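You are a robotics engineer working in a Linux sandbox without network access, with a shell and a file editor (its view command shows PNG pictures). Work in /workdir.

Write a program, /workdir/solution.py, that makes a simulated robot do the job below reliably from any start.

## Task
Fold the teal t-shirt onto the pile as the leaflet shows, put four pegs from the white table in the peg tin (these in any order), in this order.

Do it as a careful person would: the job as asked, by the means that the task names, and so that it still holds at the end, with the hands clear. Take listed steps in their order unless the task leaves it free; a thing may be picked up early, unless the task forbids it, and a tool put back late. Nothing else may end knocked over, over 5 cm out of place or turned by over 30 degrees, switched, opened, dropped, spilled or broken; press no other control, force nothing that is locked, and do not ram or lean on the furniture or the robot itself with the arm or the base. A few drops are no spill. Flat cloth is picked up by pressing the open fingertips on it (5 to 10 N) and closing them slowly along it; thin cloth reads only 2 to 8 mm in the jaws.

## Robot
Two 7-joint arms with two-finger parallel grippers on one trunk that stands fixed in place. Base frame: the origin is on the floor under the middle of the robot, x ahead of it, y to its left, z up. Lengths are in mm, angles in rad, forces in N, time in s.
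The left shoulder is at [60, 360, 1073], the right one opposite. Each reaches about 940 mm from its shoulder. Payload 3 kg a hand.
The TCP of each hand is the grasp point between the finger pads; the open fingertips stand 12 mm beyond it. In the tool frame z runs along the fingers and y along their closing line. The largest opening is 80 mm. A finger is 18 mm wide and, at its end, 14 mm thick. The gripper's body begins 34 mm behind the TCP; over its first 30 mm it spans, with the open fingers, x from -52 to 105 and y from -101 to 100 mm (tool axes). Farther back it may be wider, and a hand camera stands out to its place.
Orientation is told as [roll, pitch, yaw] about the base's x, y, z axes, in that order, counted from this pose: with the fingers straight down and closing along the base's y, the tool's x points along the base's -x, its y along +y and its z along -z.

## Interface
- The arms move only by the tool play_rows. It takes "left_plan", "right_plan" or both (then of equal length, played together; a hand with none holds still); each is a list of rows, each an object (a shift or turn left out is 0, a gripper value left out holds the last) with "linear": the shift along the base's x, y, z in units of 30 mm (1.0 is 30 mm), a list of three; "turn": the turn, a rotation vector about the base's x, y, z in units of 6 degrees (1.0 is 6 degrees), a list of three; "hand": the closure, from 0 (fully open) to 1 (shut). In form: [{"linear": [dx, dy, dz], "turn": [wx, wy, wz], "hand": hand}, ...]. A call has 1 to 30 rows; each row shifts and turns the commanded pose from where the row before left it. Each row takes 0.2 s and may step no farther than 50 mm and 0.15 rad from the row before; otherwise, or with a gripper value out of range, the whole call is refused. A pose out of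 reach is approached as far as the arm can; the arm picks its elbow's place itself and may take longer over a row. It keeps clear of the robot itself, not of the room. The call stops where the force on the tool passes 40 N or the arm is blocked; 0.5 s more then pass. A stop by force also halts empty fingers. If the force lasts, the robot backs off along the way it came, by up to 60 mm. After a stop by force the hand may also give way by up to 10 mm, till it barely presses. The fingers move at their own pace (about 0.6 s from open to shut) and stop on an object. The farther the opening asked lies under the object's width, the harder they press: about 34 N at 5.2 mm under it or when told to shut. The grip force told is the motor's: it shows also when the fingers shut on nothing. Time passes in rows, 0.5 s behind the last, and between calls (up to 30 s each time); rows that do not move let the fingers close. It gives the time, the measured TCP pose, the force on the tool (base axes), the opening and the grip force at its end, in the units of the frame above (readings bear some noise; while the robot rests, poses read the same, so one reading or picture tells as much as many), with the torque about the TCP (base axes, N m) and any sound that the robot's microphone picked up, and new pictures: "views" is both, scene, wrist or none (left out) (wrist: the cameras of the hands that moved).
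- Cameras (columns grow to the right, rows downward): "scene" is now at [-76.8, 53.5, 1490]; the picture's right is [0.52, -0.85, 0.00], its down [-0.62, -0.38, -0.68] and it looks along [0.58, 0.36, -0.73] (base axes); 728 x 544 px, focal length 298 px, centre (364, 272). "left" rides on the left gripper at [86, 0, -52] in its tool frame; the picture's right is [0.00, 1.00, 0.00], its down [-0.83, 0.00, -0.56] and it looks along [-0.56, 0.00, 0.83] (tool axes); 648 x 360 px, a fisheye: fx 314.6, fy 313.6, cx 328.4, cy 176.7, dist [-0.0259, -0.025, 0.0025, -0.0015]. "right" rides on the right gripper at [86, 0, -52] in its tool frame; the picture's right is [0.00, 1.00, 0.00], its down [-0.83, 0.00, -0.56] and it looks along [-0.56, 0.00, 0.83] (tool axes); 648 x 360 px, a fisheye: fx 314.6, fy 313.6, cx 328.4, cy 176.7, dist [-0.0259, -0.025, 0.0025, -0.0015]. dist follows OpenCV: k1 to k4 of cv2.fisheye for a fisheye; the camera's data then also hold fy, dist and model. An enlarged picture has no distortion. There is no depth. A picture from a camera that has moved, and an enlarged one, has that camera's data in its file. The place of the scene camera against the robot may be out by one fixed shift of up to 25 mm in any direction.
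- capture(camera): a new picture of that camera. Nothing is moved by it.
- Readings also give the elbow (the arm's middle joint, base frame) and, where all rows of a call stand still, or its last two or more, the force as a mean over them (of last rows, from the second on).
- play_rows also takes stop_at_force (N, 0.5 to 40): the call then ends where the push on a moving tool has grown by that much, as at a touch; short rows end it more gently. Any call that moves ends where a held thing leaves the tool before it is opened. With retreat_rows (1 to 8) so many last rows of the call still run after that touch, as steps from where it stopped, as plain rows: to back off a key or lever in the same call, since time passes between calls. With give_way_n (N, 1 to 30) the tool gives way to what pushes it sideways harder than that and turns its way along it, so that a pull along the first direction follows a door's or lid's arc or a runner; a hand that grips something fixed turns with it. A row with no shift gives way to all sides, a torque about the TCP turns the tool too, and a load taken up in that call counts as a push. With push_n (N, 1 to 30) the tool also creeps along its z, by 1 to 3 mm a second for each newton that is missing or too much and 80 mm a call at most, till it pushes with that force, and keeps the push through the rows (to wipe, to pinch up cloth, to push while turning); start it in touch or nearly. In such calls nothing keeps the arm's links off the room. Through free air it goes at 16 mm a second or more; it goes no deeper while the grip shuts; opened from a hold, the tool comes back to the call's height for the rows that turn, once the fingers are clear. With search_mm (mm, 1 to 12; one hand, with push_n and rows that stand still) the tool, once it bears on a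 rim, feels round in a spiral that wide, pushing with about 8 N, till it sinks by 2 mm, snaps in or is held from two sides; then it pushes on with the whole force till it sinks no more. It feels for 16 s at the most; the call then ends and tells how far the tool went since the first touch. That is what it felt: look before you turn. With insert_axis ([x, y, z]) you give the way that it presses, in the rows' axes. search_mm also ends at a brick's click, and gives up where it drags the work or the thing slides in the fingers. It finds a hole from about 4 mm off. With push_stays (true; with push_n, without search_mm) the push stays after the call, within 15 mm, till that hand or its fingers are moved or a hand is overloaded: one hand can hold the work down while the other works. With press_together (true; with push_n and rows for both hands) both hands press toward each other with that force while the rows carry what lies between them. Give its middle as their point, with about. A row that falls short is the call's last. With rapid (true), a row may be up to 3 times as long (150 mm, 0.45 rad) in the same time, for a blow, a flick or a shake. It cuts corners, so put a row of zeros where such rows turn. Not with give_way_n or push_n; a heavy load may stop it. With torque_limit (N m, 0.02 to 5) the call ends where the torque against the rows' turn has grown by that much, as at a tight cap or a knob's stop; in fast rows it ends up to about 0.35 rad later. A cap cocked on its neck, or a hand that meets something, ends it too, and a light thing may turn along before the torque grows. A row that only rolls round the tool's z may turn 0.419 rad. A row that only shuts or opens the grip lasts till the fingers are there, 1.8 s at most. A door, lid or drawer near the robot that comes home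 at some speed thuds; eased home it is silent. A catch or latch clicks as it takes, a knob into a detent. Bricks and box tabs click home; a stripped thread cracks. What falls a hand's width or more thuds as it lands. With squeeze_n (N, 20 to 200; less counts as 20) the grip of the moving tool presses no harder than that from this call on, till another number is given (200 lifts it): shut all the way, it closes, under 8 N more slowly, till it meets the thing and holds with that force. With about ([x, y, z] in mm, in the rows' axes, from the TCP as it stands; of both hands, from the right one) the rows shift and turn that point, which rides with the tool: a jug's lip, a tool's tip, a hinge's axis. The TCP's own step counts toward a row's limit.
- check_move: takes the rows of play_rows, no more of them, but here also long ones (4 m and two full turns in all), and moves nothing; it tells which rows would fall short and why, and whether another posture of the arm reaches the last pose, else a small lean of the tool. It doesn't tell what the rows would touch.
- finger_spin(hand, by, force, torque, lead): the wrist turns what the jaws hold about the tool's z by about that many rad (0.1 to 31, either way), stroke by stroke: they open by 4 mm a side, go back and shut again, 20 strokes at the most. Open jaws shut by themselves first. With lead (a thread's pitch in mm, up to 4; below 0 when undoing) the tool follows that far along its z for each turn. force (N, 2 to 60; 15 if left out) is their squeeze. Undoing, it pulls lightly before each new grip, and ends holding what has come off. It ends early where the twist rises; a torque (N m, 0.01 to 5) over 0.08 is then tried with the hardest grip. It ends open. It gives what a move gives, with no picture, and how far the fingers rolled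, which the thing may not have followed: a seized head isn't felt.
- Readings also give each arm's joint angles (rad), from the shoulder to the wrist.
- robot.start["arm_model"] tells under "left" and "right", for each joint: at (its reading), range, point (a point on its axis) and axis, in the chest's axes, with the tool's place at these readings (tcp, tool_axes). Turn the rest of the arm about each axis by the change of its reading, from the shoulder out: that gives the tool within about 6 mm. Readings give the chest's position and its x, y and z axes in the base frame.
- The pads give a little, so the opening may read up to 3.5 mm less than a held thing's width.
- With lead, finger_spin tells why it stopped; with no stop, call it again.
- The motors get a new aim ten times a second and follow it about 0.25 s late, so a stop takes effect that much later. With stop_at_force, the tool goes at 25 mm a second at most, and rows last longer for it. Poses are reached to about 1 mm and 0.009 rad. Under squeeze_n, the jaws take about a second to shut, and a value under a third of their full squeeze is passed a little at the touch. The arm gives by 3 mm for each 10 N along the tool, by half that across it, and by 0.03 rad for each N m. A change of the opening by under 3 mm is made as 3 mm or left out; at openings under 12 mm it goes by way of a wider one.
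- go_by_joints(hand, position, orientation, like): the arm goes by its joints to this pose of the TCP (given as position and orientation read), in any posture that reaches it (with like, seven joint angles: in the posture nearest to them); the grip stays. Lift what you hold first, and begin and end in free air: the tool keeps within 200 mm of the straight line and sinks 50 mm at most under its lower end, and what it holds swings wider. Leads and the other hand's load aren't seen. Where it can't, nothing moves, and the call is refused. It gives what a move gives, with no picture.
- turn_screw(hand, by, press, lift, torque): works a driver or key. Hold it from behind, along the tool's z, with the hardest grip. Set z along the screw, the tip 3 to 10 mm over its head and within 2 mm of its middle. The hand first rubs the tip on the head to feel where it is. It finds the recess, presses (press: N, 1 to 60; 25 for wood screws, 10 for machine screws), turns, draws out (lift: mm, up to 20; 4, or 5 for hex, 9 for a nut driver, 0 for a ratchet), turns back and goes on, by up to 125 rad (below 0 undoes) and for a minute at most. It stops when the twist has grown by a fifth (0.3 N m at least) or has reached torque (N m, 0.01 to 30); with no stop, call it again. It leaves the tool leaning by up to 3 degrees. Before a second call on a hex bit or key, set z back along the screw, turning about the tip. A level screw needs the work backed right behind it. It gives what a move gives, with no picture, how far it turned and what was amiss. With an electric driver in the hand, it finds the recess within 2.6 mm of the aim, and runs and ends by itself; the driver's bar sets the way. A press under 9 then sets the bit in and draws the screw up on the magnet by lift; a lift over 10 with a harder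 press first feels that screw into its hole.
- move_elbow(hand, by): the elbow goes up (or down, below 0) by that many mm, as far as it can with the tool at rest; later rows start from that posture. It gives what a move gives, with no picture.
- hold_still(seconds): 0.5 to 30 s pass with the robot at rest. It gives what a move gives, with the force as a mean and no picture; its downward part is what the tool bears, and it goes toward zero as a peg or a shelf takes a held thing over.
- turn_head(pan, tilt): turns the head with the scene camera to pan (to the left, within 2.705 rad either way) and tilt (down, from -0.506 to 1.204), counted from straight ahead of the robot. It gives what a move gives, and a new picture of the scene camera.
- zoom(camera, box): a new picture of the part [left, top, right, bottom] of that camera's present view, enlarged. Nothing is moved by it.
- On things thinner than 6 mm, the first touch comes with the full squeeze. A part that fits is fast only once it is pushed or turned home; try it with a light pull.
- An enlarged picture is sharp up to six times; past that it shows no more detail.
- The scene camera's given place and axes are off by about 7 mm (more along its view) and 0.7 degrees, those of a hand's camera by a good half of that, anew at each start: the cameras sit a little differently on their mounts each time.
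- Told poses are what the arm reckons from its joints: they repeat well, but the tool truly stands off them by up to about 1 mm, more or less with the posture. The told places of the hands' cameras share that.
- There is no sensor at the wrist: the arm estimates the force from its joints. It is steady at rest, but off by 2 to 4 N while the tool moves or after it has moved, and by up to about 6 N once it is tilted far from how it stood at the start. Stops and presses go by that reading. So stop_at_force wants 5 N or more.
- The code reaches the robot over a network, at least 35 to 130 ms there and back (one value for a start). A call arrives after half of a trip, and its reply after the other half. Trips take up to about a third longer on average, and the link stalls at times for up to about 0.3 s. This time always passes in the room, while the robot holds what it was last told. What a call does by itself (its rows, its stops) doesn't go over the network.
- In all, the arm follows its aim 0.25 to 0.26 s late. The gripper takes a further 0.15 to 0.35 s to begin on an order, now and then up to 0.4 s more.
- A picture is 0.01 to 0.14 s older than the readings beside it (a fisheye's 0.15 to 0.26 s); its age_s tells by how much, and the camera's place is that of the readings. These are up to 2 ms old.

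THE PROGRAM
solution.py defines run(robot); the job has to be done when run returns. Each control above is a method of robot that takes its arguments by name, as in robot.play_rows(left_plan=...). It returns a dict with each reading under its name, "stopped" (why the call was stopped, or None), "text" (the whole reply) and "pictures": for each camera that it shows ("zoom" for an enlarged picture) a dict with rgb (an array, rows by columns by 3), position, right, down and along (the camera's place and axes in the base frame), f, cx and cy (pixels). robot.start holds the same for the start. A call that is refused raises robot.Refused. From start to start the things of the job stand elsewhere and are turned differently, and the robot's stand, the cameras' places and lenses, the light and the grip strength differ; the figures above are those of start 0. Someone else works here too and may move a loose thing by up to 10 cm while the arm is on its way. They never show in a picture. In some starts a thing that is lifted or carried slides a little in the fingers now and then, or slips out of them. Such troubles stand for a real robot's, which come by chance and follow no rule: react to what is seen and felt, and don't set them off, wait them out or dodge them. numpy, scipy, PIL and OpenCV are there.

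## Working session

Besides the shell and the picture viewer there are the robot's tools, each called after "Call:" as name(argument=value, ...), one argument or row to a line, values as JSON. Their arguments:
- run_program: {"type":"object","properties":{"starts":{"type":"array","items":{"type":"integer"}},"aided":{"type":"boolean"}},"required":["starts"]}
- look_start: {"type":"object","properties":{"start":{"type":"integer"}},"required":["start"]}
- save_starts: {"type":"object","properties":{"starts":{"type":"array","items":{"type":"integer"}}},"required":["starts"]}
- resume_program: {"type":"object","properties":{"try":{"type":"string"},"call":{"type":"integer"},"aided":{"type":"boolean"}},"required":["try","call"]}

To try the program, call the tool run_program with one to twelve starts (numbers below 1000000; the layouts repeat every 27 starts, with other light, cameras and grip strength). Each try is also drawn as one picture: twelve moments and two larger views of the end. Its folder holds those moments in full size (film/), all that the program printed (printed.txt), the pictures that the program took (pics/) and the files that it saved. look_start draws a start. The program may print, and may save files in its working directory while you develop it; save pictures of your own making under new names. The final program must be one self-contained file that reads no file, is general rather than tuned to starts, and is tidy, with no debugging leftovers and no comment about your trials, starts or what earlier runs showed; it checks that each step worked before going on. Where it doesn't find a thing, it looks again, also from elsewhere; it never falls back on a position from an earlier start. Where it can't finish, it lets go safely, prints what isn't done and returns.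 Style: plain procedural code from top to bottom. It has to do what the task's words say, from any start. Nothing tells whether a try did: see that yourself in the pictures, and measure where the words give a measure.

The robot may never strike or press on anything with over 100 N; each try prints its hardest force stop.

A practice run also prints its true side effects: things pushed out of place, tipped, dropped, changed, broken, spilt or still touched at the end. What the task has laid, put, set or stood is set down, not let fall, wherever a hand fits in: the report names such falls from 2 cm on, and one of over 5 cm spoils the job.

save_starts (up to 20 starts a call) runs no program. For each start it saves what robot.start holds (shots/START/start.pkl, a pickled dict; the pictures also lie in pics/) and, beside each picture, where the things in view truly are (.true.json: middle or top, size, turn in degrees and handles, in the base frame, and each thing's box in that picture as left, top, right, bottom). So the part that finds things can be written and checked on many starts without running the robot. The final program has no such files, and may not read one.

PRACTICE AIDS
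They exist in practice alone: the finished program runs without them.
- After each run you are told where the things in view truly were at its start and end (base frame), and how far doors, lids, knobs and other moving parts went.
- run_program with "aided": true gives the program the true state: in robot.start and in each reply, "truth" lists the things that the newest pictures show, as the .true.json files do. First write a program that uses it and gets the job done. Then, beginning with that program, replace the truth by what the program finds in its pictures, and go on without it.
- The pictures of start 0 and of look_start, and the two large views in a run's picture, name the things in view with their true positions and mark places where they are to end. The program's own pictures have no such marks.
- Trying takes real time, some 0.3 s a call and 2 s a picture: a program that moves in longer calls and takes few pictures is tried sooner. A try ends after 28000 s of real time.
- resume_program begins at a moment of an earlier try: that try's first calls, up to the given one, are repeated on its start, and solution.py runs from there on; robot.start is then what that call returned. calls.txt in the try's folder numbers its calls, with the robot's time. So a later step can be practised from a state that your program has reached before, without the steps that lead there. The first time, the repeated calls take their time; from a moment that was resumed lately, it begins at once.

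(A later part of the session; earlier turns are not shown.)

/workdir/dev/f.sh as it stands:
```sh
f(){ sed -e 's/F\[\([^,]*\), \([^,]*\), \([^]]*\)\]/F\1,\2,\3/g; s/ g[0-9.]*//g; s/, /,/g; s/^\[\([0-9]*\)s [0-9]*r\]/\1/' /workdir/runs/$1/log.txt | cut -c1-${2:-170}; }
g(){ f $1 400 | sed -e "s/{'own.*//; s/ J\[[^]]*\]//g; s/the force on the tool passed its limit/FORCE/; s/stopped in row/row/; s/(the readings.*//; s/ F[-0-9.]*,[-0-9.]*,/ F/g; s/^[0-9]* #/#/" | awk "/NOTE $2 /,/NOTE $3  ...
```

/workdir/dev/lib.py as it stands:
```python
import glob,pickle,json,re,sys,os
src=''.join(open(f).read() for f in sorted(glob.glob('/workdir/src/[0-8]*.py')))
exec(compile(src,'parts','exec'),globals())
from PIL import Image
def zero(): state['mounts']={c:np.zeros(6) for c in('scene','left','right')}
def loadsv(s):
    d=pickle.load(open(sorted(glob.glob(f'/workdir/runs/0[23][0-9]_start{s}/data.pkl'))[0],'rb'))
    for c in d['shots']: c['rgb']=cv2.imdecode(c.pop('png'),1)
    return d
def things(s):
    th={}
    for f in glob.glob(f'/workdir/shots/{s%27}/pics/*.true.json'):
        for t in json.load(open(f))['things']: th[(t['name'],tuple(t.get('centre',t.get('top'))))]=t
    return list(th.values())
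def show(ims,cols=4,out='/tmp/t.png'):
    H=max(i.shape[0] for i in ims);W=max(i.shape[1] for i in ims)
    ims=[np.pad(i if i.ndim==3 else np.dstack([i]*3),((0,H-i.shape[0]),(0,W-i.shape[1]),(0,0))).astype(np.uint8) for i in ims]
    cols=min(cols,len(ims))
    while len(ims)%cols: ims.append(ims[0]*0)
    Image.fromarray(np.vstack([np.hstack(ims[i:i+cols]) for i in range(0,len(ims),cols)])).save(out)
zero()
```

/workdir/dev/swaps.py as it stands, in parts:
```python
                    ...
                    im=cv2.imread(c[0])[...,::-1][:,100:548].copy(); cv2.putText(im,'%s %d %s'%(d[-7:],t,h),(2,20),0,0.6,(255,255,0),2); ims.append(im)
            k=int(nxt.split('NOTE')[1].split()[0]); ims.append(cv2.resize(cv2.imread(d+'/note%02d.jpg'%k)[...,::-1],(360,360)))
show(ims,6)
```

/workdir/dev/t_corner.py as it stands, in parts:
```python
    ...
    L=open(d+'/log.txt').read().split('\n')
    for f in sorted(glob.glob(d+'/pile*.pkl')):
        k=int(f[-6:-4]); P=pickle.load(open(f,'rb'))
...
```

Call:
run_program(
  starts=[55,56,57,60,62,63,66,68,73,76,77,79],
  aided=false,
)

```text
start 55: the program ran to its end; ended at 839 s after 481 calls; force stops 0; side effects: none; picture: runs/054_start55/film.png
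truly, at the start (base frame, mm): teal t-shirt middle [620.0, 13.0, 763.0], its own corners (two of the hem, then the upper outer ends) [[590.0, 12.0, 750.0], [579.0, -6.0, 741.0], [659.0, -44.0, 741.0], [537.0, 77.0, 741.0]], the middle of its top edge [673.0, 47.0, 742.0], 22% lying open; peg middle [526.0, 206.0, 748.0], turned -7.0 degrees; peg tin inside top [945.0, 468.0, 744.0], turned -127.0 degrees; peg middle [642.0, 486.0, 748.0], turned 3.0 degrees; peg middle [484.0, -655.0, 748.0], turned 176.0 degrees; peg middle [587.0, -147.0, 748.0], turned -152.0 degrees; folded yellow t-shirt middle [645.0, -339.0, 771.0], turned -101.0 degrees; folded red t-shirt middle [641.0, -351.0, 750.0], turned -103.0 degrees
truly, at the end (base frame, mm): teal t-shirt middle [623.0, -340.0, 795.0], its own corners (two of the hem, then the upper outer ends) [[729.0, -318.0, 791.0], [721.0, -369.0, 788.0], [628.0, -312.0, 795.0], [645.0, -392.0, 790.0]], the middle of its top edge [721.0, -349.0, 785.0], 26% lying open; peg middle [944.0, 481.0, 752.0], turned 6.0 degrees; peg tin inside top [944.0, 468.0, 744.0], turned -127.0 degrees; peg middle [948.0, 449.0, 768.0], turned 5.0 degrees; peg middle [950.0, 446.0, 752.0], turned 6.0 degrees; peg middle [941.0, 480.0, 768.0], turned -174.0 degrees

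start 56: the program ran to its end; ended at 1504 s after 828 calls; force stops 3, the hardest at 40 N; side effects: none; picture: runs/054_start56/film.png
truly, at the start (base frame, mm): teal t-shirt middle [666.0, -84.0, 763.0], its own corners (two of the hem, then the upper outer ends) [[637.0, -75.0, 751.0], [620.0, -88.0, 741.0], [681.0, -152.0, 741.0], [612.0, 5.0, 741.0]], the middle of its top edge [727.0, -72.0, 742.0], 23% lying open; peg middle [529.0, -646.0, 748.0], turned 30.0 degrees; peg tin inside top [806.0, 178.0, 744.0], turned -22.0 degrees; peg middle [752.0, -691.0, 748.0], turned 36.0 degrees; peg middle [540.0, 223.0, 748.0], turned -169.0 degrees; peg middle [609.0, 521.0, 748.0], turned -126.0 degrees; peg tin middle [806.0, 178.0, 762.0], turned -22.0 degrees
truly, at the end (base frame, mm): teal t-shirt middle [769.0, -418.0, 794.0], its own corners (two of the hem, then the upper outer ends) [[876.0, -453.0, 797.0], [832.0, -504.0, 798.0], [780.0, -378.0, 796.0], [764.0, -468.0, 792.0]], the middle of its top edge [852.0, -470.0, 794.0], 27% lying open; peg middle [811.0, 193.0, 752.0], turned 166.0 degrees; peg tin inside top [806.0, 178.0, 744.0], turned -22.0 degrees; peg middle [804.0, 157.0, 752.0], turned 167.0 degrees; peg middle [807.0, 160.0, 768.0], turned 167.0 degrees; peg middle [806.0, 194.0, 768.0], turned -14.0 degrees

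start 57: the program ran to its end; ended at 719 s after 428 calls; force stops 0; side effects: none; picture: runs/054_start57/film.png
truly, at the start (base frame, mm): teal t-shirt middle [702.0, -48.0, 763.0], its own corners (two of the hem, then the upper outer ends) [[673.0, -45.0, 751.0], [659.0, -62.0, 741.0], [734.0, -110.0, 741.0], [628.0, 26.0, 741.0]], the middle of its top edge [759.0, -21.0, 742.0], 22% lying open; peg middle [538.0, 247.0, 748.0], turned 112.0 degrees; peg tin inside top [855.0, 344.0, 744.0], turned 74.0 degrees; peg middle [496.0, -105.0, 748.0], turned -82.0 degrees; peg middle [599.0, -276.0, 748.0], turned 164.0 degrees; peg middle [641.0, 416.0, 748.0], turned -99.0 degrees; folded yellow t-shirt middle [640.0, -432.0, 771.0], turned -106.0 degrees; folded red t-shirt middle [635.0, -440.0, 750.0], turned -109.0 degrees
truly, at the end (base frame, mm): teal t-shirt middle [622.0, -432.0, 794.0], its own corners (two of the hem, then the upper outer ends) [[735.0, -436.0, 795.0], [716.0, -478.0, 795.0], [637.0, -399.0, 798.0], [620.0, -491.0, 791.0]], the middle of its top edge [713.0, -466.0, 791.0], 26% lying open; peg middle [855.0, 359.0, 752.0], turned 179.0 degrees; peg tin inside top [855.0, 344.0, 744.0], turned 74.0 degrees; peg middle [850.0, 360.0, 768.0], turned -1.0 degrees; peg middle [853.0, 327.0, 752.0], turned 179.0 degrees; peg middle [858.0, 328.0, 768.0], turned 0.0 degrees; folded yellow t-shirt middle [633.0, -435.0, 771.0], turned -105.0 degrees

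start 60: the program ran to its end; ended at 1226 s after 703 calls; force stops 1, the hardest at 42 N; side effects: none; picture: runs/054_start60/film.png
truly, at the start (base frame, mm): teal t-shirt middle [730.0, -107.0, 763.0], its own corners (two of the hem, then the upper outer ends) [[702.0, -118.0, 751.0], [697.0, -139.0, 741.0], [785.0, -150.0, 741.0], [632.0, -73.0, 741.0]], the middle of its top edge [770.0, -59.0, 742.0], 22% lying open; peg middle [556.0, 301.0, 748.0], turned -26.0 degrees; peg tin inside top [774.0, 179.0, 744.0], turned -20.0 degrees; peg middle [752.0, -311.0, 748.0], turned -145.0 degrees; peg middle [732.0, 445.0, 748.0], turned 172.0 degrees; peg middle [578.0, -267.0, 748.0], turned 132.0 degrees; peg tin middle [774.0, 179.0, 762.0], turned -20.0 degrees
truly, at the end (base frame, mm): teal t-shirt middle [700.0, -474.0, 796.0], its own corners (two of the hem, then the upper outer ends) [[806.0, -421.0, 800.0], [776.0, -526.0, 797.0], [701.0, -438.0, 804.0], [736.0, -447.0, 787.0]], the middle of its top edge [771.0, -461.0, 814.0], 27% lying open; peg middle [758.0, 176.0, 752.0], turned 167.0 degrees; peg tin inside top [764.0, 192.0, 744.0], turned -27.0 degrees; peg middle [756.0, 178.0, 768.0], turned 167.0 degrees; peg middle [768.0, 210.0, 752.0], turned 166.0 degrees; peg middle [766.0, 212.0, 768.0], turned -15.0 degrees
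The shirt is not folded onto the pile: it does not lie true on the pile.

start 62: the program ran to its end; ended at 1555 s after 847 calls; force stops 0; side effects: none; picture: runs/054_start62/film.png
truly, at the start (base frame, mm): teal t-shirt middle [664.0, -200.0, 763.0], its own corners (two of the hem, then the upper outer ends) [[634.0, -201.0, 751.0], [623.0, -220.0, 741.0], [704.0, -257.0, 741.0], [581.0, -137.0, 741.0]], the middle of its top edge [717.0, -166.0, 742.0], 22% lying open; peg middle [699.0, 354.0, 748.0], turned 60.0 degrees; peg tin inside top [794.0, 183.0, 744.0], turned -6.0 degrees; peg middle [765.0, -46.0, 748.0], turned 65.0 degrees; peg middle [536.0, -392.0, 748.0], turned -94.0 degrees; peg middle [503.0, -676.0, 748.0], turned -70.0 degrees; peg tin middle [794.0, 183.0, 762.0], turned -6.0 degrees
truly, at the end (base frame, mm): teal t-shirt middle [750.0, -151.0, 749.0], its own corners (two of the hem, then the upper outer ends) [[599.0, -88.0, 753.0], [644.0, -273.0, 755.0], [633.0, -200.0, 745.0], [859.0, 75.0, 745.0]], the middle of its top edge [667.0, -86.0, 742.0], 44% lying open; peg middle [787.0, 175.0, 752.0], turned 167.0 degrees; peg tin inside top [792.0, 195.0, 744.0], turned -2.0 degrees; peg middle [787.0, 178.0, 768.0], turned -12.0 degrees; peg middle [793.0, 212.0, 752.0], turned -13.0 degrees; peg middle [794.0, 211.0, 768.0], turned -13.0 degrees
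The shirt is not folded onto the pile: it would not lie flat for folding.

start 63: the program ran to its end; ended at 937 s after 529 calls; force stops 4, the hardest at 40 N; side effects: none; picture: runs/054_start63/film.png
truly, at the start (base frame, mm): teal t-shirt middle [611.0, -169.0, 763.0], its own corners (two of the hem, then the upper outer ends) [[581.0, -172.0, 751.0], [571.0, -191.0, 741.0], [654.0, -223.0, 741.0], [523.0, -112.0, 741.0]], the middle of its top edge [661.0, -131.0, 742.0], 22% lying open; peg middle [547.0, 199.0, 748.0], turned -180.0 degrees; peg tin inside top [517.0, 355.0, 744.0], turned -172.0 degrees; peg middle [596.0, -326.0, 748.0], turned 176.0 degrees; peg middle [486.0, -524.0, 748.0], turned 94.0 degrees; peg middle [526.0, -2.0, 748.0], turned -145.0 degrees; peg tin middle [517.0, 355.0, 762.0], turned -172.0 degrees; folded yellow t-shirt middle [732.0, -520.0, 771.0], turned -115.0 degrees; folded red t-shirt middle [725.0, -522.0, 750.0], turned -118.0 degrees
truly, at the end (base frame, mm): teal t-shirt middle [710.0, -523.0, 795.0], its own corners (two of the hem, then the upper outer ends) [[807.0, -538.0, 798.0], [786.0, -558.0, 793.0], [719.0, -505.0, 805.0], [723.0, -587.0, 792.0]], the middle of its top edge [809.0, -554.0, 792.0], 25% lying open; peg middle [515.0, 337.0, 752.0], turned -179.0 degrees; peg tin inside top [517.0, 355.0, 744.0], turned -172.0 degrees; peg middle [517.0, 339.0, 768.0], turned 1.0 degrees; peg middle [517.0, 372.0, 752.0], turned -180.0 degrees; peg middle [515.0, 377.0, 768.0], turned 1.0 degrees; peg tin middle [517.0, 355.0, 762.0], turned -172.0 degrees

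start 66: the program ran to its end; ended at 647 s after 384 calls; force stops 0; side effects: child pile was pushed out of place; picture: runs/054_start66/film.png
truly, at the start (base frame, mm): teal t-shirt middle [779.0, -60.0, 763.0], its own corners (two of the hem, then the upper outer ends) [[750.0, -67.0, 751.0], [742.0, -87.0, 741.0], [828.0, -110.0, 741.0], [687.0, -12.0, 741.0]], the middle of its top edge [826.0, -18.0, 742.0], 22% lying open; peg middle [799.0, -536.0, 748.0], turned 90.0 degrees; peg tin inside top [690.0, 569.0, 744.0], turned -17.0 degrees; peg middle [659.0, -585.0, 748.0], turned 27.0 degrees; peg middle [596.0, 175.0, 748.0], turned -109.0 degrees; peg middle [599.0, -34.0, 748.0], turned 85.0 degrees; folded yellow t-shirt middle [767.0, -345.0, 771.0], turned -117.0 degrees; folded red t-shirt middle [761.0, -347.0, 750.0], turned -119.0 degrees
truly, at the end (base frame, mm): teal t-shirt middle [670.0, 202.0, 753.0], its own corners (two of the hem, then the upper outer ends) [[583.0, 212.0, 745.0], [575.0, 166.0, 746.0], [638.0, 246.0, 749.0], [620.0, 246.0, 753.0]], the middle of its top edge [554.0, 207.0, 742.0], 27% lying open; peg middle [701.0, 551.0, 752.0], turned 18.0 degrees; peg tin inside top [690.0, 569.0, 744.0], turned -17.0 degrees; peg middle [684.0, 583.0, 752.0], turned -162.0 degrees; peg middle [696.0, 553.0, 768.0], turned 18.0 degrees; peg middle [685.0, 583.0, 768.0], turned 19.0 degrees
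The shirt is not folded onto the pile: the pile is not in view.

start 68: the program ran to its end; ended at 585 s after 345 calls; force stops 0; side effects: none; picture: runs/054_start68/film.png
truly, at the start (base frame, mm): teal t-shirt middle [686.0, 42.0, 763.0], its own corners (two of the hem, then the upper outer ends) [[656.0, 38.0, 751.0], [647.0, 19.0, 741.0], [730.0, -12.0, 741.0], [598.0, 98.0, 741.0]], the middle of its top edge [736.0, 80.0, 742.0], 23% lying open; peg middle [483.0, -610.0, 748.0], turned -93.0 degrees; peg middle [561.0, 358.0, 748.0], turned 149.0 degrees; peg middle [585.0, -426.0, 748.0], turned -21.0 degrees; peg middle [634.0, 527.0, 748.0], turned -64.0 degrees; folded yellow t-shirt middle [776.0, -316.0, 771.0], turned -89.0 degrees; folded red t-shirt middle [775.0, -324.0, 750.0], turned -91.0 degrees
truly, at the end (base frame, mm): teal t-shirt middle [758.0, -334.0, 793.0], its own corners (two of the hem, then the upper outer ends) [[865.0, -308.0, 793.0], [862.0, -348.0, 792.0], [762.0, -287.0, 795.0], [775.0, -385.0, 791.0]], the middle of its top edge [854.0, -334.0, 787.0], 27% lying open; peg middle [881.0, 617.0, 752.0], turned 17.0 degrees; peg tin inside top [881.0, 602.0, 744.0], turned -88.0 degrees; peg middle [891.0, 585.0, 752.0], turned 15.0 degrees; peg middle [891.0, 580.0, 768.0], turned -165.0 degrees; peg middle [892.0, 620.0, 768.0], turned 18.0 degrees

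start 73: the program ran to its end; ended at 652 s after 381 calls; force stops 1, the hardest at 40 N; side effects: none; picture: runs/054_start73/film.png
truly, at the start (base frame, mm): teal t-shirt middle [617.0, 45.0, 763.0], its own corners (two of the hem, then the upper outer ends) [[590.0, 31.0, 751.0], [588.0, 10.0, 741.0], [676.0, 8.0, 741.0], [515.0, 69.0, 741.0]], the middle of its top edge [652.0, 97.0, 742.0], 23% lying open; peg middle [507.0, -423.0, 748.0], turned -50.0 degrees; peg tin inside top [864.0, 603.0, 744.0], turned -126.0 degrees; peg middle [574.0, -510.0, 748.0], turned -128.0 degrees; peg middle [642.0, 319.0, 748.0], turned -103.0 degrees; peg middle [526.0, 577.0, 748.0], turned -66.0 degrees; folded yellow t-shirt middle [750.0, -285.0, 771.0], turned -120.0 degrees; folded red t-shirt middle [743.0, -287.0, 750.0], turned -123.0 degrees
truly, at the end (base frame, mm): teal t-shirt middle [736.0, -278.0, 794.0], its own corners (two of the hem, then the upper outer ends) [[851.0, -292.0, 795.0], [802.0, -342.0, 794.0], [772.0, -230.0, 796.0], [727.0, -339.0, 798.0]], the middle of its top edge [828.0, -321.0, 787.0], 26% lying open; peg middle [861.0, 618.0, 752.0], turned 16.0 degrees; peg tin inside top [864.0, 603.0, 744.0], turned -126.0 degrees; peg middle [868.0, 584.0, 768.0], turned 17.0 degrees; peg middle [873.0, 582.0, 752.0], turned 17.0 degrees; peg middle [869.0, 619.0, 768.0], turned 18.0 degrees

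start 76: the program ran to its end; ended at 1317 s after 747 calls; force stops 0; side effects: none; picture: runs/054_start76/film.png
truly, at the start (base frame, mm): teal t-shirt middle [649.0, 30.0, 763.0], its own corners (two of the hem, then the upper outer ends) [[620.0, 33.0, 751.0], [606.0, 16.0, 741.0], [681.0, -32.0, 741.0], [575.0, 103.0, 741.0]], the middle of its top edge [706.0, 57.0, 742.0], 22% lying open; peg middle [575.0, -222.0, 748.0], turned 38.0 degrees; peg tin inside top [837.0, 603.0, 744.0], turned 131.0 degrees; peg middle [781.0, 287.0, 748.0], turned -39.0 degrees; peg middle [626.0, 201.0, 748.0], turned -60.0 degrees; peg middle [628.0, -95.0, 748.0], turned 161.0 degrees; folded yellow t-shirt middle [673.0, -387.0, 771.0], turned -99.0 degrees; folded red t-shirt middle [670.0, -401.0, 750.0], turned -102.0 degrees
truly, at the end (base frame, mm): teal t-shirt middle [643.0, -386.0, 802.0], its own corners (two of the hem, then the upper outer ends) [[678.0, -355.0, 793.0], [730.0, -403.0, 791.0], [689.0, -337.0, 790.0], [634.0, -339.0, 785.0]], the middle of its top edge [743.0, -403.0, 783.0], 23% lying open; peg middle [835.0, 619.0, 752.0], turned 17.0 degrees; peg tin inside top [837.0, 603.0, 744.0], turned 131.0 degrees; peg middle [833.0, 618.0, 768.0], turned 17.0 degrees; peg middle [841.0, 585.0, 752.0], turned -161.0 degrees; peg middle [844.0, 587.0, 768.0], turned -161.0 degrees
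The shirt is not folded onto the pile: it does not lie true on the pile.

start 77: the program ran to its end; ended at 1518 s after 876 calls; force stops 0; side effects: none; picture: runs/054_start77/film.png
truly, at the start (base frame, mm): teal t-shirt middle [710.0, -154.0, 763.0], its own corners (two of the hem, then the upper outer ends) [[681.0, -164.0, 751.0], [675.0, -184.0, 741.0], [762.0, -202.0, 741.0], [614.0, -114.0, 741.0]], the middle of its top edge [753.0, -109.0, 742.0], 22% lying open; peg middle [572.0, -589.0, 748.0], turned 47.0 degrees; peg tin inside top [893.0, 335.0, 744.0], turned -98.0 degrees; peg middle [713.0, -241.0, 748.0], turned -17.0 degrees; peg middle [679.0, 412.0, 748.0], turned 103.0 degrees; peg middle [650.0, 3.0, 748.0], turned -29.0 degrees; peg tin middle [893.0, 335.0, 762.0], turned -98.0 degrees
truly, at the end (base frame, mm): teal t-shirt middle [761.0, 12.0, 745.0], its own corners (two of the hem, then the upper outer ends) [[567.0, -163.0, 748.0], [540.0, 153.0, 743.0], [843.0, 262.0, 755.0], [876.0, -221.0, 757.0]], the middle of its top edge [787.0, 14.0, 746.0], 75% lying open; peg middle [896.0, 326.0, 768.0], turned 0.0 degrees; peg tin inside top [896.0, 343.0, 744.0], turned -100.0 degrees; peg middle [896.0, 326.0, 752.0], turned -180.0 degrees; peg middle [896.0, 358.0, 768.0], turned 0.0 degrees; peg middle [898.0, 358.0, 752.0], turned -180.0 degrees
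The shirt is not folded onto the pile: it would not lie flat for folding.

start 79: the program ran to its end; ended at 838 s after 515 calls; force stops 0; side effects: none; picture: runs/054_start79/film.png
truly, at the start (base frame, mm): teal t-shirt middle [541.0, -311.0, 763.0], its own corners (two of the hem, then the upper outer ends) [[512.0, -319.0, 751.0], [504.0, -339.0, 741.0], [590.0, -360.0, 741.0], [447.0, -266.0, 741.0]], the middle of its top edge [586.0, -268.0, 742.0], 22% lying open; peg middle [463.0, -436.0, 748.0], turned 134.0 degrees; peg tin inside top [923.0, 228.0, 744.0], turned 24.0 degrees; peg middle [381.0, -888.0, 748.0], turned -110.0 degrees; peg middle [677.0, 167.0, 748.0], turned -160.0 degrees; peg middle [723.0, -223.0, 748.0], turned 70.0 degrees; folded yellow t-shirt middle [542.0, -676.0, 771.0], turned -92.0 degrees; folded red t-shirt middle [541.0, -686.0, 750.0], turned -95.0 degrees
truly, at the end (base frame, mm): teal t-shirt middle [533.0, -676.0, 794.0], its own corners (two of the hem, then the upper outer ends) [[633.0, -657.0, 790.0], [645.0, -697.0, 795.0], [541.0, -620.0, 798.0], [536.0, -727.0, 791.0]], the middle of its top edge [629.0, -678.0, 787.0], 26% lying open; peg middle [920.0, 209.0, 768.0], turned 172.0 degrees; peg tin inside top [923.0, 228.0, 744.0], turned 24.0 degrees; peg middle [919.0, 208.0, 752.0], turned 0.0 degrees; peg middle [927.0, 243.0, 752.0], turned 171.0 degrees; peg middle [935.0, 268.0, 752.0], turned 176.0 degrees; folded yellow t-shirt middle [539.0, -673.0, 771.0], turned -90.0 degrees; folded red t-shirt middle [543.0, -679.0, 750.0], turned -93.0 degrees
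```

```bash
cd /workdir/dev; grep -H "ONPILE\|MISFIT\|passed its limit\|AFTER shirt" ../runs/054*/log.txt | cut -c14-215; cat > pile2.py <<'E'
from lib import *
S=int(sys.argv[2]); rows=[]
for p in sys.argv[1].split(','):
  for d in sorted(glob.glob('/workdir/runs/'+p)):
    for f in sorted(glob.glob(d+'/pile*.pkl')):
        k=int(f[-6:-4]); ims=[]
        for j in (k-5,k-2,k-1,k,k+1):
            im=cv2.imread(d+'/note%02d.jpg'%j)[...,::-1]
            if j==k-5: im=im[40:560,170:430]
            if j==k-1: im=im[100:550,100:500]
            if j==k-2: im=im[60:560,110:490]
            if j==k: im=im[20:-20,40:-40]
            if j==k+1: im=im[40:560,90:510]
            im=cv2.resize(im,(S*im.shape[1]//im.shape[0],S),interpolation=cv2.INTER_AREA).copy(); cv2.putText(im,d.split('start')[-1]+':%d'%j,(2,S-6),0,0.5,(255,255,0),1); ims.append(im)
        rows.append(np.hstack(ims))
show(rows,int(sys.argv[3]) if len(sys.argv)>3 else 2)
E
python3 pile2.py '054*' 240 2
```

```text
tart55/log.txt:[449s 1613r] ONPILE edges [-10.0, -3.6, -0.6, -4.6] bulges [0.0, 0.6, 0.6, 1.6] askew 4.5 bare 6.7 creased 0.6 blunt 16.1 flower 5215
tart55/log.txt:[449s 1613r] MISFIT 73.3
tart55/log.txt:[487s 1706r] AFTER shirt_onto_pile hem [796.0, 20.0] edge [381.0, 0.0] home [643.2, -339.3] -9.0 pile [639.9, -341.9] 5.0
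tart56/log.txt:[668s 2540r] ONPILE edges [-4.0, -3.0, -4.0, 0.4] bulges [2.0, 0.0, 0.0, 2.6] askew 1.2 bare 10.1 creased 0.6 blunt 12.3 flower 5559
tart56/log.txt:[668s 2540r] MISFIT 106.4
tart56/log.txt:[722s 2665r] #397 r [604, -351, 757, -28, 0, 0] F[1.1, 0.0, 1.1] o79.6 g0.0 stopped in row 26 (right hand): the force on the tool passed its limit at 40 N (the readings are from after th
tart56/log.txt:[1277s 4464r] ONPILE edges [1.0, 4.0, -9.0, -6.0] bulges [0.0, 1.0, 1.0, 1.0] askew 0.2 bare 8.0 creased 1.5 blunt 16.3 flower 4929
tart56/log.txt:[1277s 4464r] MISFIT 83.9
tart56/log.txt:[1307s 4537r] #708 r [447, -350, 762, -18, 11, -7] F[0.2, -1.3, 0.8] o79.8 g0.0 J[-2.6, -0.4, 2.7, 2.8, -0.1, -0.2, 0.5] stopped in row 10 (right hand): the force on the tool passed its l
tart56/log.txt:[1323s 4574r] #715 r [536, -356, 759, -22, 17, -8] F[1.0, -1.0, 1.4] o79.8 g0.1 stopped in row 15 (right hand): the force on the tool passed its limit at 40 N (the readings are from after
tart56/log.txt:[1358s 4660r] AFTER shirt_onto_pile hem [783.0, -70.0] edge [383.0, 0.0] home [781.3, -417.6] -32.0 pile [780.4, -424.6] -27.0
tart57/log.txt:[590s 2024r] ONPILE edges [-5.0, -4.0, -7.0, -10.0] bulges [0.0, 1.0, 0.0, 3.0] askew 1.1 bare 3.2 creased 2.6 blunt 12.0 flower 5476
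tart57/log.txt:[590s 2024r] MISFIT 63.6
tart57/log.txt:[628s 2119r] AFTER shirt_onto_pile hem [831.0, 0.0] edge [431.0, 0.0] home [637.2, -432.4] -16.0 pile [633.7, -439.1] -12.0
tart60/log.txt:[640s 2384r] #383 l [821, 75, 780, -19, 9, -2] F[-0.5, 1.0, -5.5] o23.8 g0.0 stopped in row 5 (left hand): the force on the tool passed its limit at 42 N (the readings are from after the 
tart60/log.txt:[1104s 3622r] ONPILE edges [6.0, 9.0, -22.0, 6.0] bulges [0.0, 1.0, 0.0, 1.0] askew 0.3 bare 12.0 creased 7.8 blunt 26.2 flower 4211
tart60/log.txt:[1104s 3622r] MISFIT 156.9
tart60/log.txt:[1140s 3718r] AFTER shirt_onto_pile hem [829.0, -80.0] edge [479.0, 0.0] home [698.9, -476.8] -3.0 pile [702.3, -476.9] 2.0
tart62/log.txt:[651s 1953r] MISFIT inf
tart62/log.txt:[1397s 4119r] MISFIT inf
tart62/log.txt:[1466s 4513r] AFTER shirt_onto_pile hem [831.0, -80.0] edge [431.0, 0.0] home [778.4, -535.1] -28.0 pile [788.7, -539.2] -27.0
tart63/log.txt:[708s 2274r] ONPILE edges [-17.0, -13.0, 1.0, -0.6] bulges [5.0, 3.0, 0.0, 0.6] askew 6.0 bare 8.2 creased 0.4 blunt 15.8 flower 5081
tart63/log.txt:[708s 2274r] MISFIT 89.5
tart63/log.txt:[758s 2384r] #412 r [444, -431, 764, -17, 11, -4] F[-0.4, -1.5, 2.6] o80.1 g0.0 stopped in row 7 (right hand): the force on the tool passed its limit at 40 N (the readings are from after 
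tart63/log.txt:[771s 2407r] #418 r [459, -436, 763, -15, 12, -4] F[-0.4, -1.9, -0.1] o80.1 g0.0 stopped in row 8 (right hand): the force on the tool passed its limit at 40 N (the readings are from after
tart63/log.txt:[785s 2430r] #425 r [472, -440, 763, -13, 13, -3] F[-2.7, -0.2, -1.6] o80.1 g0.0 stopped in row 8 (right hand): the force on the tool passed its limit at 40 N (the readings are from after
tart63/log.txt:[797s 2451r] #431 r [486, -446, 762, -11, 14, -3] F[-1.2, 0.3, 3.5] o80.1 g0.0 stopped in row 7 (right hand): the force on the tool passed its limit at 40 N (the readings are from after t
tart63/log.txt:[839s 2527r] AFTER shirt_onto_pile hem [808.0, 0.0] edge [383.0, 0.0] home [730.0, -520.2] -24.0 pile [724.2, -527.6] -10.0
tart66/log.txt:[496s 1762r] AFTER shirt_onto_pile hem [869.0, 0.0] edge [529.0, 0.0] home [768.2, -345.1] -27.0 pile [768.2, -345.5] -27.0
tart68/log.txt:[427s 1543r] ONPILE edges [-15.0, 3.4, -2.0, -3.0] bulges [1.0, 2.6, 0.0, 1.0] askew 8.2 bare 6.6 creased 3.6 blunt 6.6 flower 4999
tart68/log.txt:[427s 1543r] MISFIT 78.9
tart68/log.txt:[465s 1668r] AFTER shirt_onto_pile hem [783.0, 0.0] edge [383.0, 0.0] home [778.1, -319.2] 2.0 pile [777.8, -337.9] 9.0
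tart73/log.txt:[477s 1688r] ONPILE edges [-7.0, -5.0, -5.0, -5.6] bulges [1.0, 2.0, 0.0, 0.6] askew 6.8 bare 6.8 creased 1.3 blunt 9.2 flower 4920
tart73/log.txt:[477s 1688r] MISFIT 71.8
tart73/log.txt:[486s 1715r] #281 r [442, -246, 759, -15, 14, -7] F[-0.4, 0.0, -0.3] o80.0 g0.0 J[-2.2, -0.5, 2.6, 2.8, -0.1, -0.2, 0.9] stopped in row 10 (right hand): the force on the tool passed its l
tart73/log.txt:[532s 1843r] AFTER shirt_onto_pile hem [783.0, 40.0] edge [383.0, 0.0] home [751.0, -283.6] -31.0 pile [749.4, -282.9] -29.0
tart76/log.txt:[601s 1977r] ONPILE edges [16.0, 1.0, -21.0, -7.0] bulges [0.0, 1.0, 0.0, 0.0] askew 4.9 bare 4.8 creased 1.2 blunt 9.9 flower 4947
tart76/log.txt:[601s 1977r] MISFIT 110.5
tart76/log.txt:[1196s 3537r] ONPILE edges [-13.2, -18.0, 9.0, -9.0] bulges [6.2, 1.0, 2.0, 2.0] askew 5.9 bare 10.8 creased 0.9 blunt 36.1 flower 5229
tart76/log.txt:[1196s 3537r] MISFIT 163.9
tart76/log.txt:[1230s 3632r] AFTER shirt_onto_pile hem [869.0, 0.0] edge [479.0, 0.0] home [669.9, -387.1] -8.0 pile [663.5, -386.8] -5.0
tart77/log.txt:[744s 2563r] ONPILE edges [12.2, -2.0, -16.6, 9.4] bulges [8.8, 0.0, 1.6, 2.6] askew 4.3 bare 10.7 creased 0.4 blunt 15.4 flower 4509
tart77/log.txt:[744s 2563r] MISFIT 112.3
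tart77/log.txt:[1428s 4917r] AFTER shirt_onto_pile hem [862.9, 0.0] edge [527.9, 0.0] home [753.2, -540.8] 8.0 pile [750.2, -545.9] 5.0
tart79/log.txt:[565s 2045r] ONPILE edges [4.0, -3.0, -10.0, -1.0] bulges [1.0, 1.0, 0.0, 0.0] askew 0.6 bare 5.4 creased 1.1 blunt 12.7 flower 4922
tart79/log.txt:[565s 2045r] MISFIT 67.0
tart79/log.txt:[600s 2146r] AFTER shirt_onto_pile hem [785.0, 0.0] edge [335.0, 0.0] home [541.0, -678.4] -2.0 pile [542.3, -682.2] 1.0
```

View /tmp/t.png

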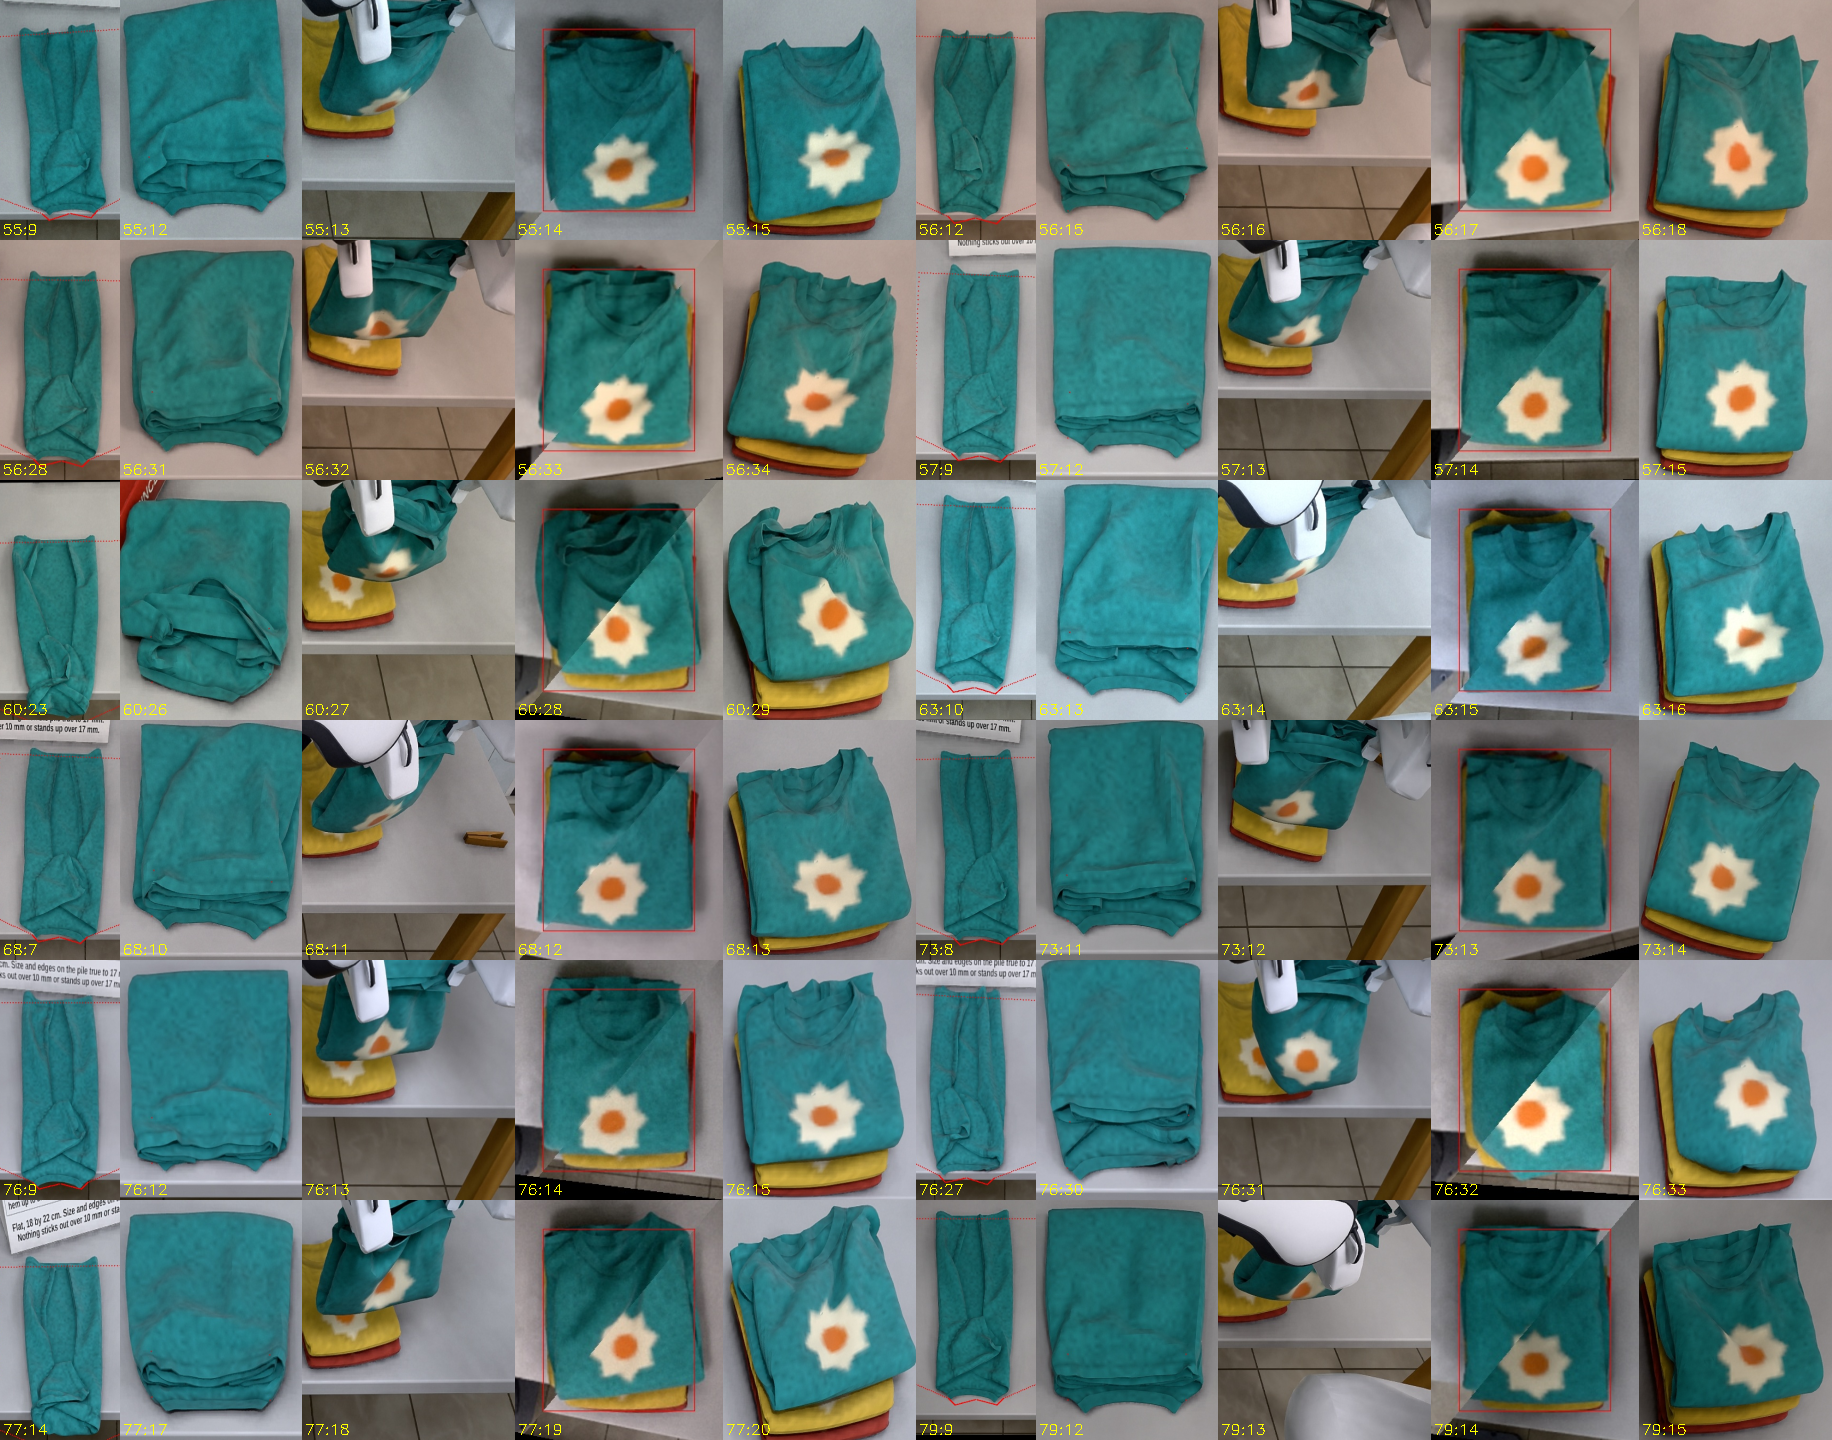

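```bash
cd /workdir/dev; . ./f.sh; ls ../runs/054_start63 | head -5; grep -n "limit" ../runs/054_start63/calls.txt | head -3 | cut -c1-600; sed -n '1,5p' ../runs/054_start63/calls.txt | cut -c1-300; f 054_start63 200 | awk '$1>=708 && $1<840' | grep -v '\[3[89][0-9],-\?[56][09][0-9],1[01]' | cut -c1-120; echo; g 054_start66 10 30 140 | tail -42
```

```text
calls.txt
film
film.png
log.txt
note01.jpg
1 3.4 s play_rows
2 4.5 s turn_head
3 7.7 s play_rows
4 7.7 s capture
5 7.8 s zoom
708 NOTE 16 None
708 ONPILE edges [-17.0,-13.0,1.0,-0.6] bulges [5.0,3.0,0.0,0.6] askew 6.0 bare 8.2 creased 0.4 blunt 15.8 flower 5081
708 MISFIT 89.5
714 #396 r [492,-189,820,-80,3,-20] F1.0,-0.2,1.9 o80.1 J[1.2,0.4,-0.7,2.4,-0.2,0.5,2.1] 
717 #397 r [492,-188,757,-80,3,-19] F0.5,-3.3,2.0 o80.1 J[1.2,0.6,-0.6,2.4,0.1,0.4,1.9] 
724 #398 r [624,-408,757,-103,-4,-20] F-0.2,-1.5,0.2 o80.1 J[0.7,0.8,-0.7,2.1,0.3,0.6,1.7] 
726 #399 r [643,-438,758,-107,-6,-19] F-0.5,-1.6,2.1 o80.1 J[0.6,0.9,-0.7,2.0,0.3,0.6,1.7] 
728 #400 r [651,-409,900,-106,0,0] F-0.7,-1.1,-0.6 o80.1 J[0.6,0.5,-0.7,2.0,0.4,0.8,1.5] 
735 PILE 270 [530.6,-511.2] -20.0 []
738 #404 r [485,-639,821,70,7,19] F1.9,-1.6,-0.1 o80.1 
741 #405 r [483,-640,756,70,7,19] F-0.2,-0.7,1.3 o80.1 
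744 #406 r [521,-558,757,66,8,18] F-0.2,-1.9,-0.9 o80.1 
747 #407 r [509,-586,901,66,0,0] F2.0,-1.0,0.7 o80.1 
749 PILE 90 [546.1,-458.5] -15.0 []
753 #410 r [395,-418,820,-15,7,-3] F1.5,0.3,3.8 o80.1 
756 #411 r [396,-418,764,-15,7,-3] F0.0,-0.4,1.8 o80.1 
758 #412 r [444,-431,764,-17,11,-4] F-0.4,-1.5,2.6 o80.1 stopped in row 7 (right hand): the force on the tool passed its
760 #413 r [417,-419,900,-17,0,0] F0.0,-0.2,0.0 o80.1 
763 PILE 0 [559.5,-459.5] -13.0 []
766 #416 r [408,-424,820,-13,8,-3] F-0.6,-0.9,1.1 o80.1 
769 #417 r [407,-425,764,-13,8,-2] F0.6,2.6,3.5 o80.1 
771 #418 r [459,-436,763,-15,12,-4] F-0.4,-1.9,-0.1 o80.1 stopped in row 8 (right hand): the force on the tool passed it
773 #419 r [431,-423,901,-15,0,0] F0.0,0.0,0.1 o80.1 
777 PILE 0 [575.7,-460.3] -11.0 []
780 #423 r [422,-430,821,-11,9,-2] F1.0,-0.3,2.0 o80.1 
783 #424 r [422,-431,762,-11,9,-2] F-0.5,-2.5,0.7 o80.1 
785 #425 r [472,-440,763,-13,13,-3] F-2.7,-0.2,-1.6 o80.1 stopped in row 8 (right hand): the force on the tool passed it
787 #426 r [443,-429,900,-13,0,0] F0.0,-0.1,0.4 o80.1 
790 PILE 0 [589.7,-460.6] -9.0 []
792 #429 r [436,-436,820,-9,11,-1] F-0.1,-1.7,0.7 o80.1 
796 #430 r [436,-436,761,-9,11,-1] F-1.0,0.9,2.4 o80.1 
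797 #431 r [486,-446,762,-11,14,-3] F-1.2,0.3,3.5 o80.1 stopped in row 7 (right hand): the force on the tool passed its 
799 #432 r [458,-433,900,-11,0,0] F1.6,-1.3,-1.5 o80.1 
803 PILE 0 [604.8,-460.4] -7.0 []
808 #436 r [621,-327,820,-97,-2,-20] F-0.6,-1.8,2.3 o80.1 
812 #437 r [622,-323,757,-97,-3,-20] F-1.6,-1.6,1.5 o80.1 
814 #438 r [632,-401,756,-102,-4,-20] F-1.3,2.1,2.1 o80.1 
817 #439 r [639,-371,901,-102,0,0] F0.0,-0.3,-0.8 o80.1 
822 PILE 270 [607.7,-506.9] -6.0 []
825 #443 r [452,-491,821,-6,14,0] F0.0,-2.1,1.3 o80.1 
828 #444 r [452,-491,760,-6,13,0] F1.1,-0.3,0.5 o80.1 
832 #445 r [611,-479,757,-19,19,-6] F-1.5,0.5,2.9 o80.1 
834 #446 r [583,-468,900,-20,0,0] F0.3,-0.7,1.5 o80.1 J[0.6,0.3,-0.8,2.3,0.3,0.7,-0.1] 
839 PILE 0 [724.2,-527.6] -10.0 []
839 AFTER shirt_onto_pile hem [808.0,0.0] edge [383.0,0.0] home [730.0,-520.2] -24.0 pile [724.2,-527.6] -10.0
839 NOTE 17 None
839 DUMP state.pkl 450

#312 l [609,368,799,0,0,0] F-0.7 o15.6 
#313 l [686,584,810,19,0,0] F-0.4 o15.6 
#314 l [685,584,772,19,0,0] F1.3 o15.6 row 2 (left hand): the force on the tool changed by as much as was asked; the commanded pose now li
#315 l [685,584,772,19,0,0] F1.1 o29.7 
#316 l [685,584,830,19,0,0] F-1.8 o29.7 
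#322 r [800,-537,880,89,0,0] F0.2 o79.6 
#324 r [799,-538,791,89,0,0] F-1.5 o39.6 
#325 r [799,-537,756,89,0,0] F-0.2 o39.6 
#326 r [799,-537,756,89,0,0] F-1.0 o15.6 
#327 r [799,-538,797,89,0,0] F-1.0 o15.6 
#328 r [703,-88,799,23,0,0] F-0.7 o15.6 
#329 r [703,-88,756,23,0,0] F-0.1 o15.6 
#330 r [703,-88,756,23,0,0] F-0.5 o29.7 
#331 r [704,-88,829,23,0,0] F-2.3 o29.7 
#337 l [708,-87,881,25,0,0] F0.4 o79.8 
#339 l [704,-86,790,23,0,0] F0.4 o39.8 
#340 l [705,-87,756,23,0,0] F0.2 o39.8 
#341 l [705,-87,756,23,0,0] F0.0 o15.6 
#342 l [706,-87,798,23,0,0] F-0.1 o15.6 
#343 l [694,559,810,19,0,0] F-0.2 o15.6 
#344 l [694,559,776,19,0,0] F1.0 o15.6 row 2 (left hand): the force on the tool changed by as much as was asked; the commanded pose now li
#345 l [694,559,776,19,0,0] F0.5 o29.7 
#346 l [694,559,830,19,0,0] F1.4 o29.7 
#353 r [662,-586,880,28,0,0] F-2.2 o80.0 
#355 r [657,-586,790,27,0,0] F-2.0 o40.0 
#356 r [658,-585,757,27,0,0] F-0.1 o40.0 
#357 r [658,-585,757,27,0,0] F0.1 o15.4 
#358 r [658,-585,797,27,0,0] F-1.7 o15.4 
#359 r [662,-89,798,24,0,0] F0.0 o15.4 
#360 r [662,-88,757,24,0,0] F1.2 o15.4 row 1 (right hand): the force on the tool changed by as much as was asked; the commanded pose now l
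#361 r [662,-88,757,24,0,0] F0.7 o30.4 
#362 r [662,-89,829,24,0,0] F-1.9 o30.4 
#369 l [666,-86,881,27,0,0] F-0.2 o80.0 
#371 l [663,-89,790,25,0,0] F0.2 o40.0 
#372 l [664,-86,755,25,0,0] F-0.7 o40.0 
#373 l [664,-86,756,25,0,0] F-0.4 o15.6 
#374 l [664,-86,798,25,0,0] F-1.2 o15.6 
#375 l [686,583,811,19,0,0] F1.0 o15.6 
#376 l [686,583,788,19,0,0] F-1.0 o15.6 row 2 (left hand): the force on the tool changed by as much as was asked; the commanded pose now li
#377 l [686,583,788,19,0,0] F-1.4 o29.7 
#378 l [685,584,830,19,0,0] F0.4 o29.7 
645 AFTER pegs_into_tin hem [869.0,0.0] edge [529.0,0.0] home [768.2,-345.1] -27.0 pile [768.2,-345.5] -27.0
```

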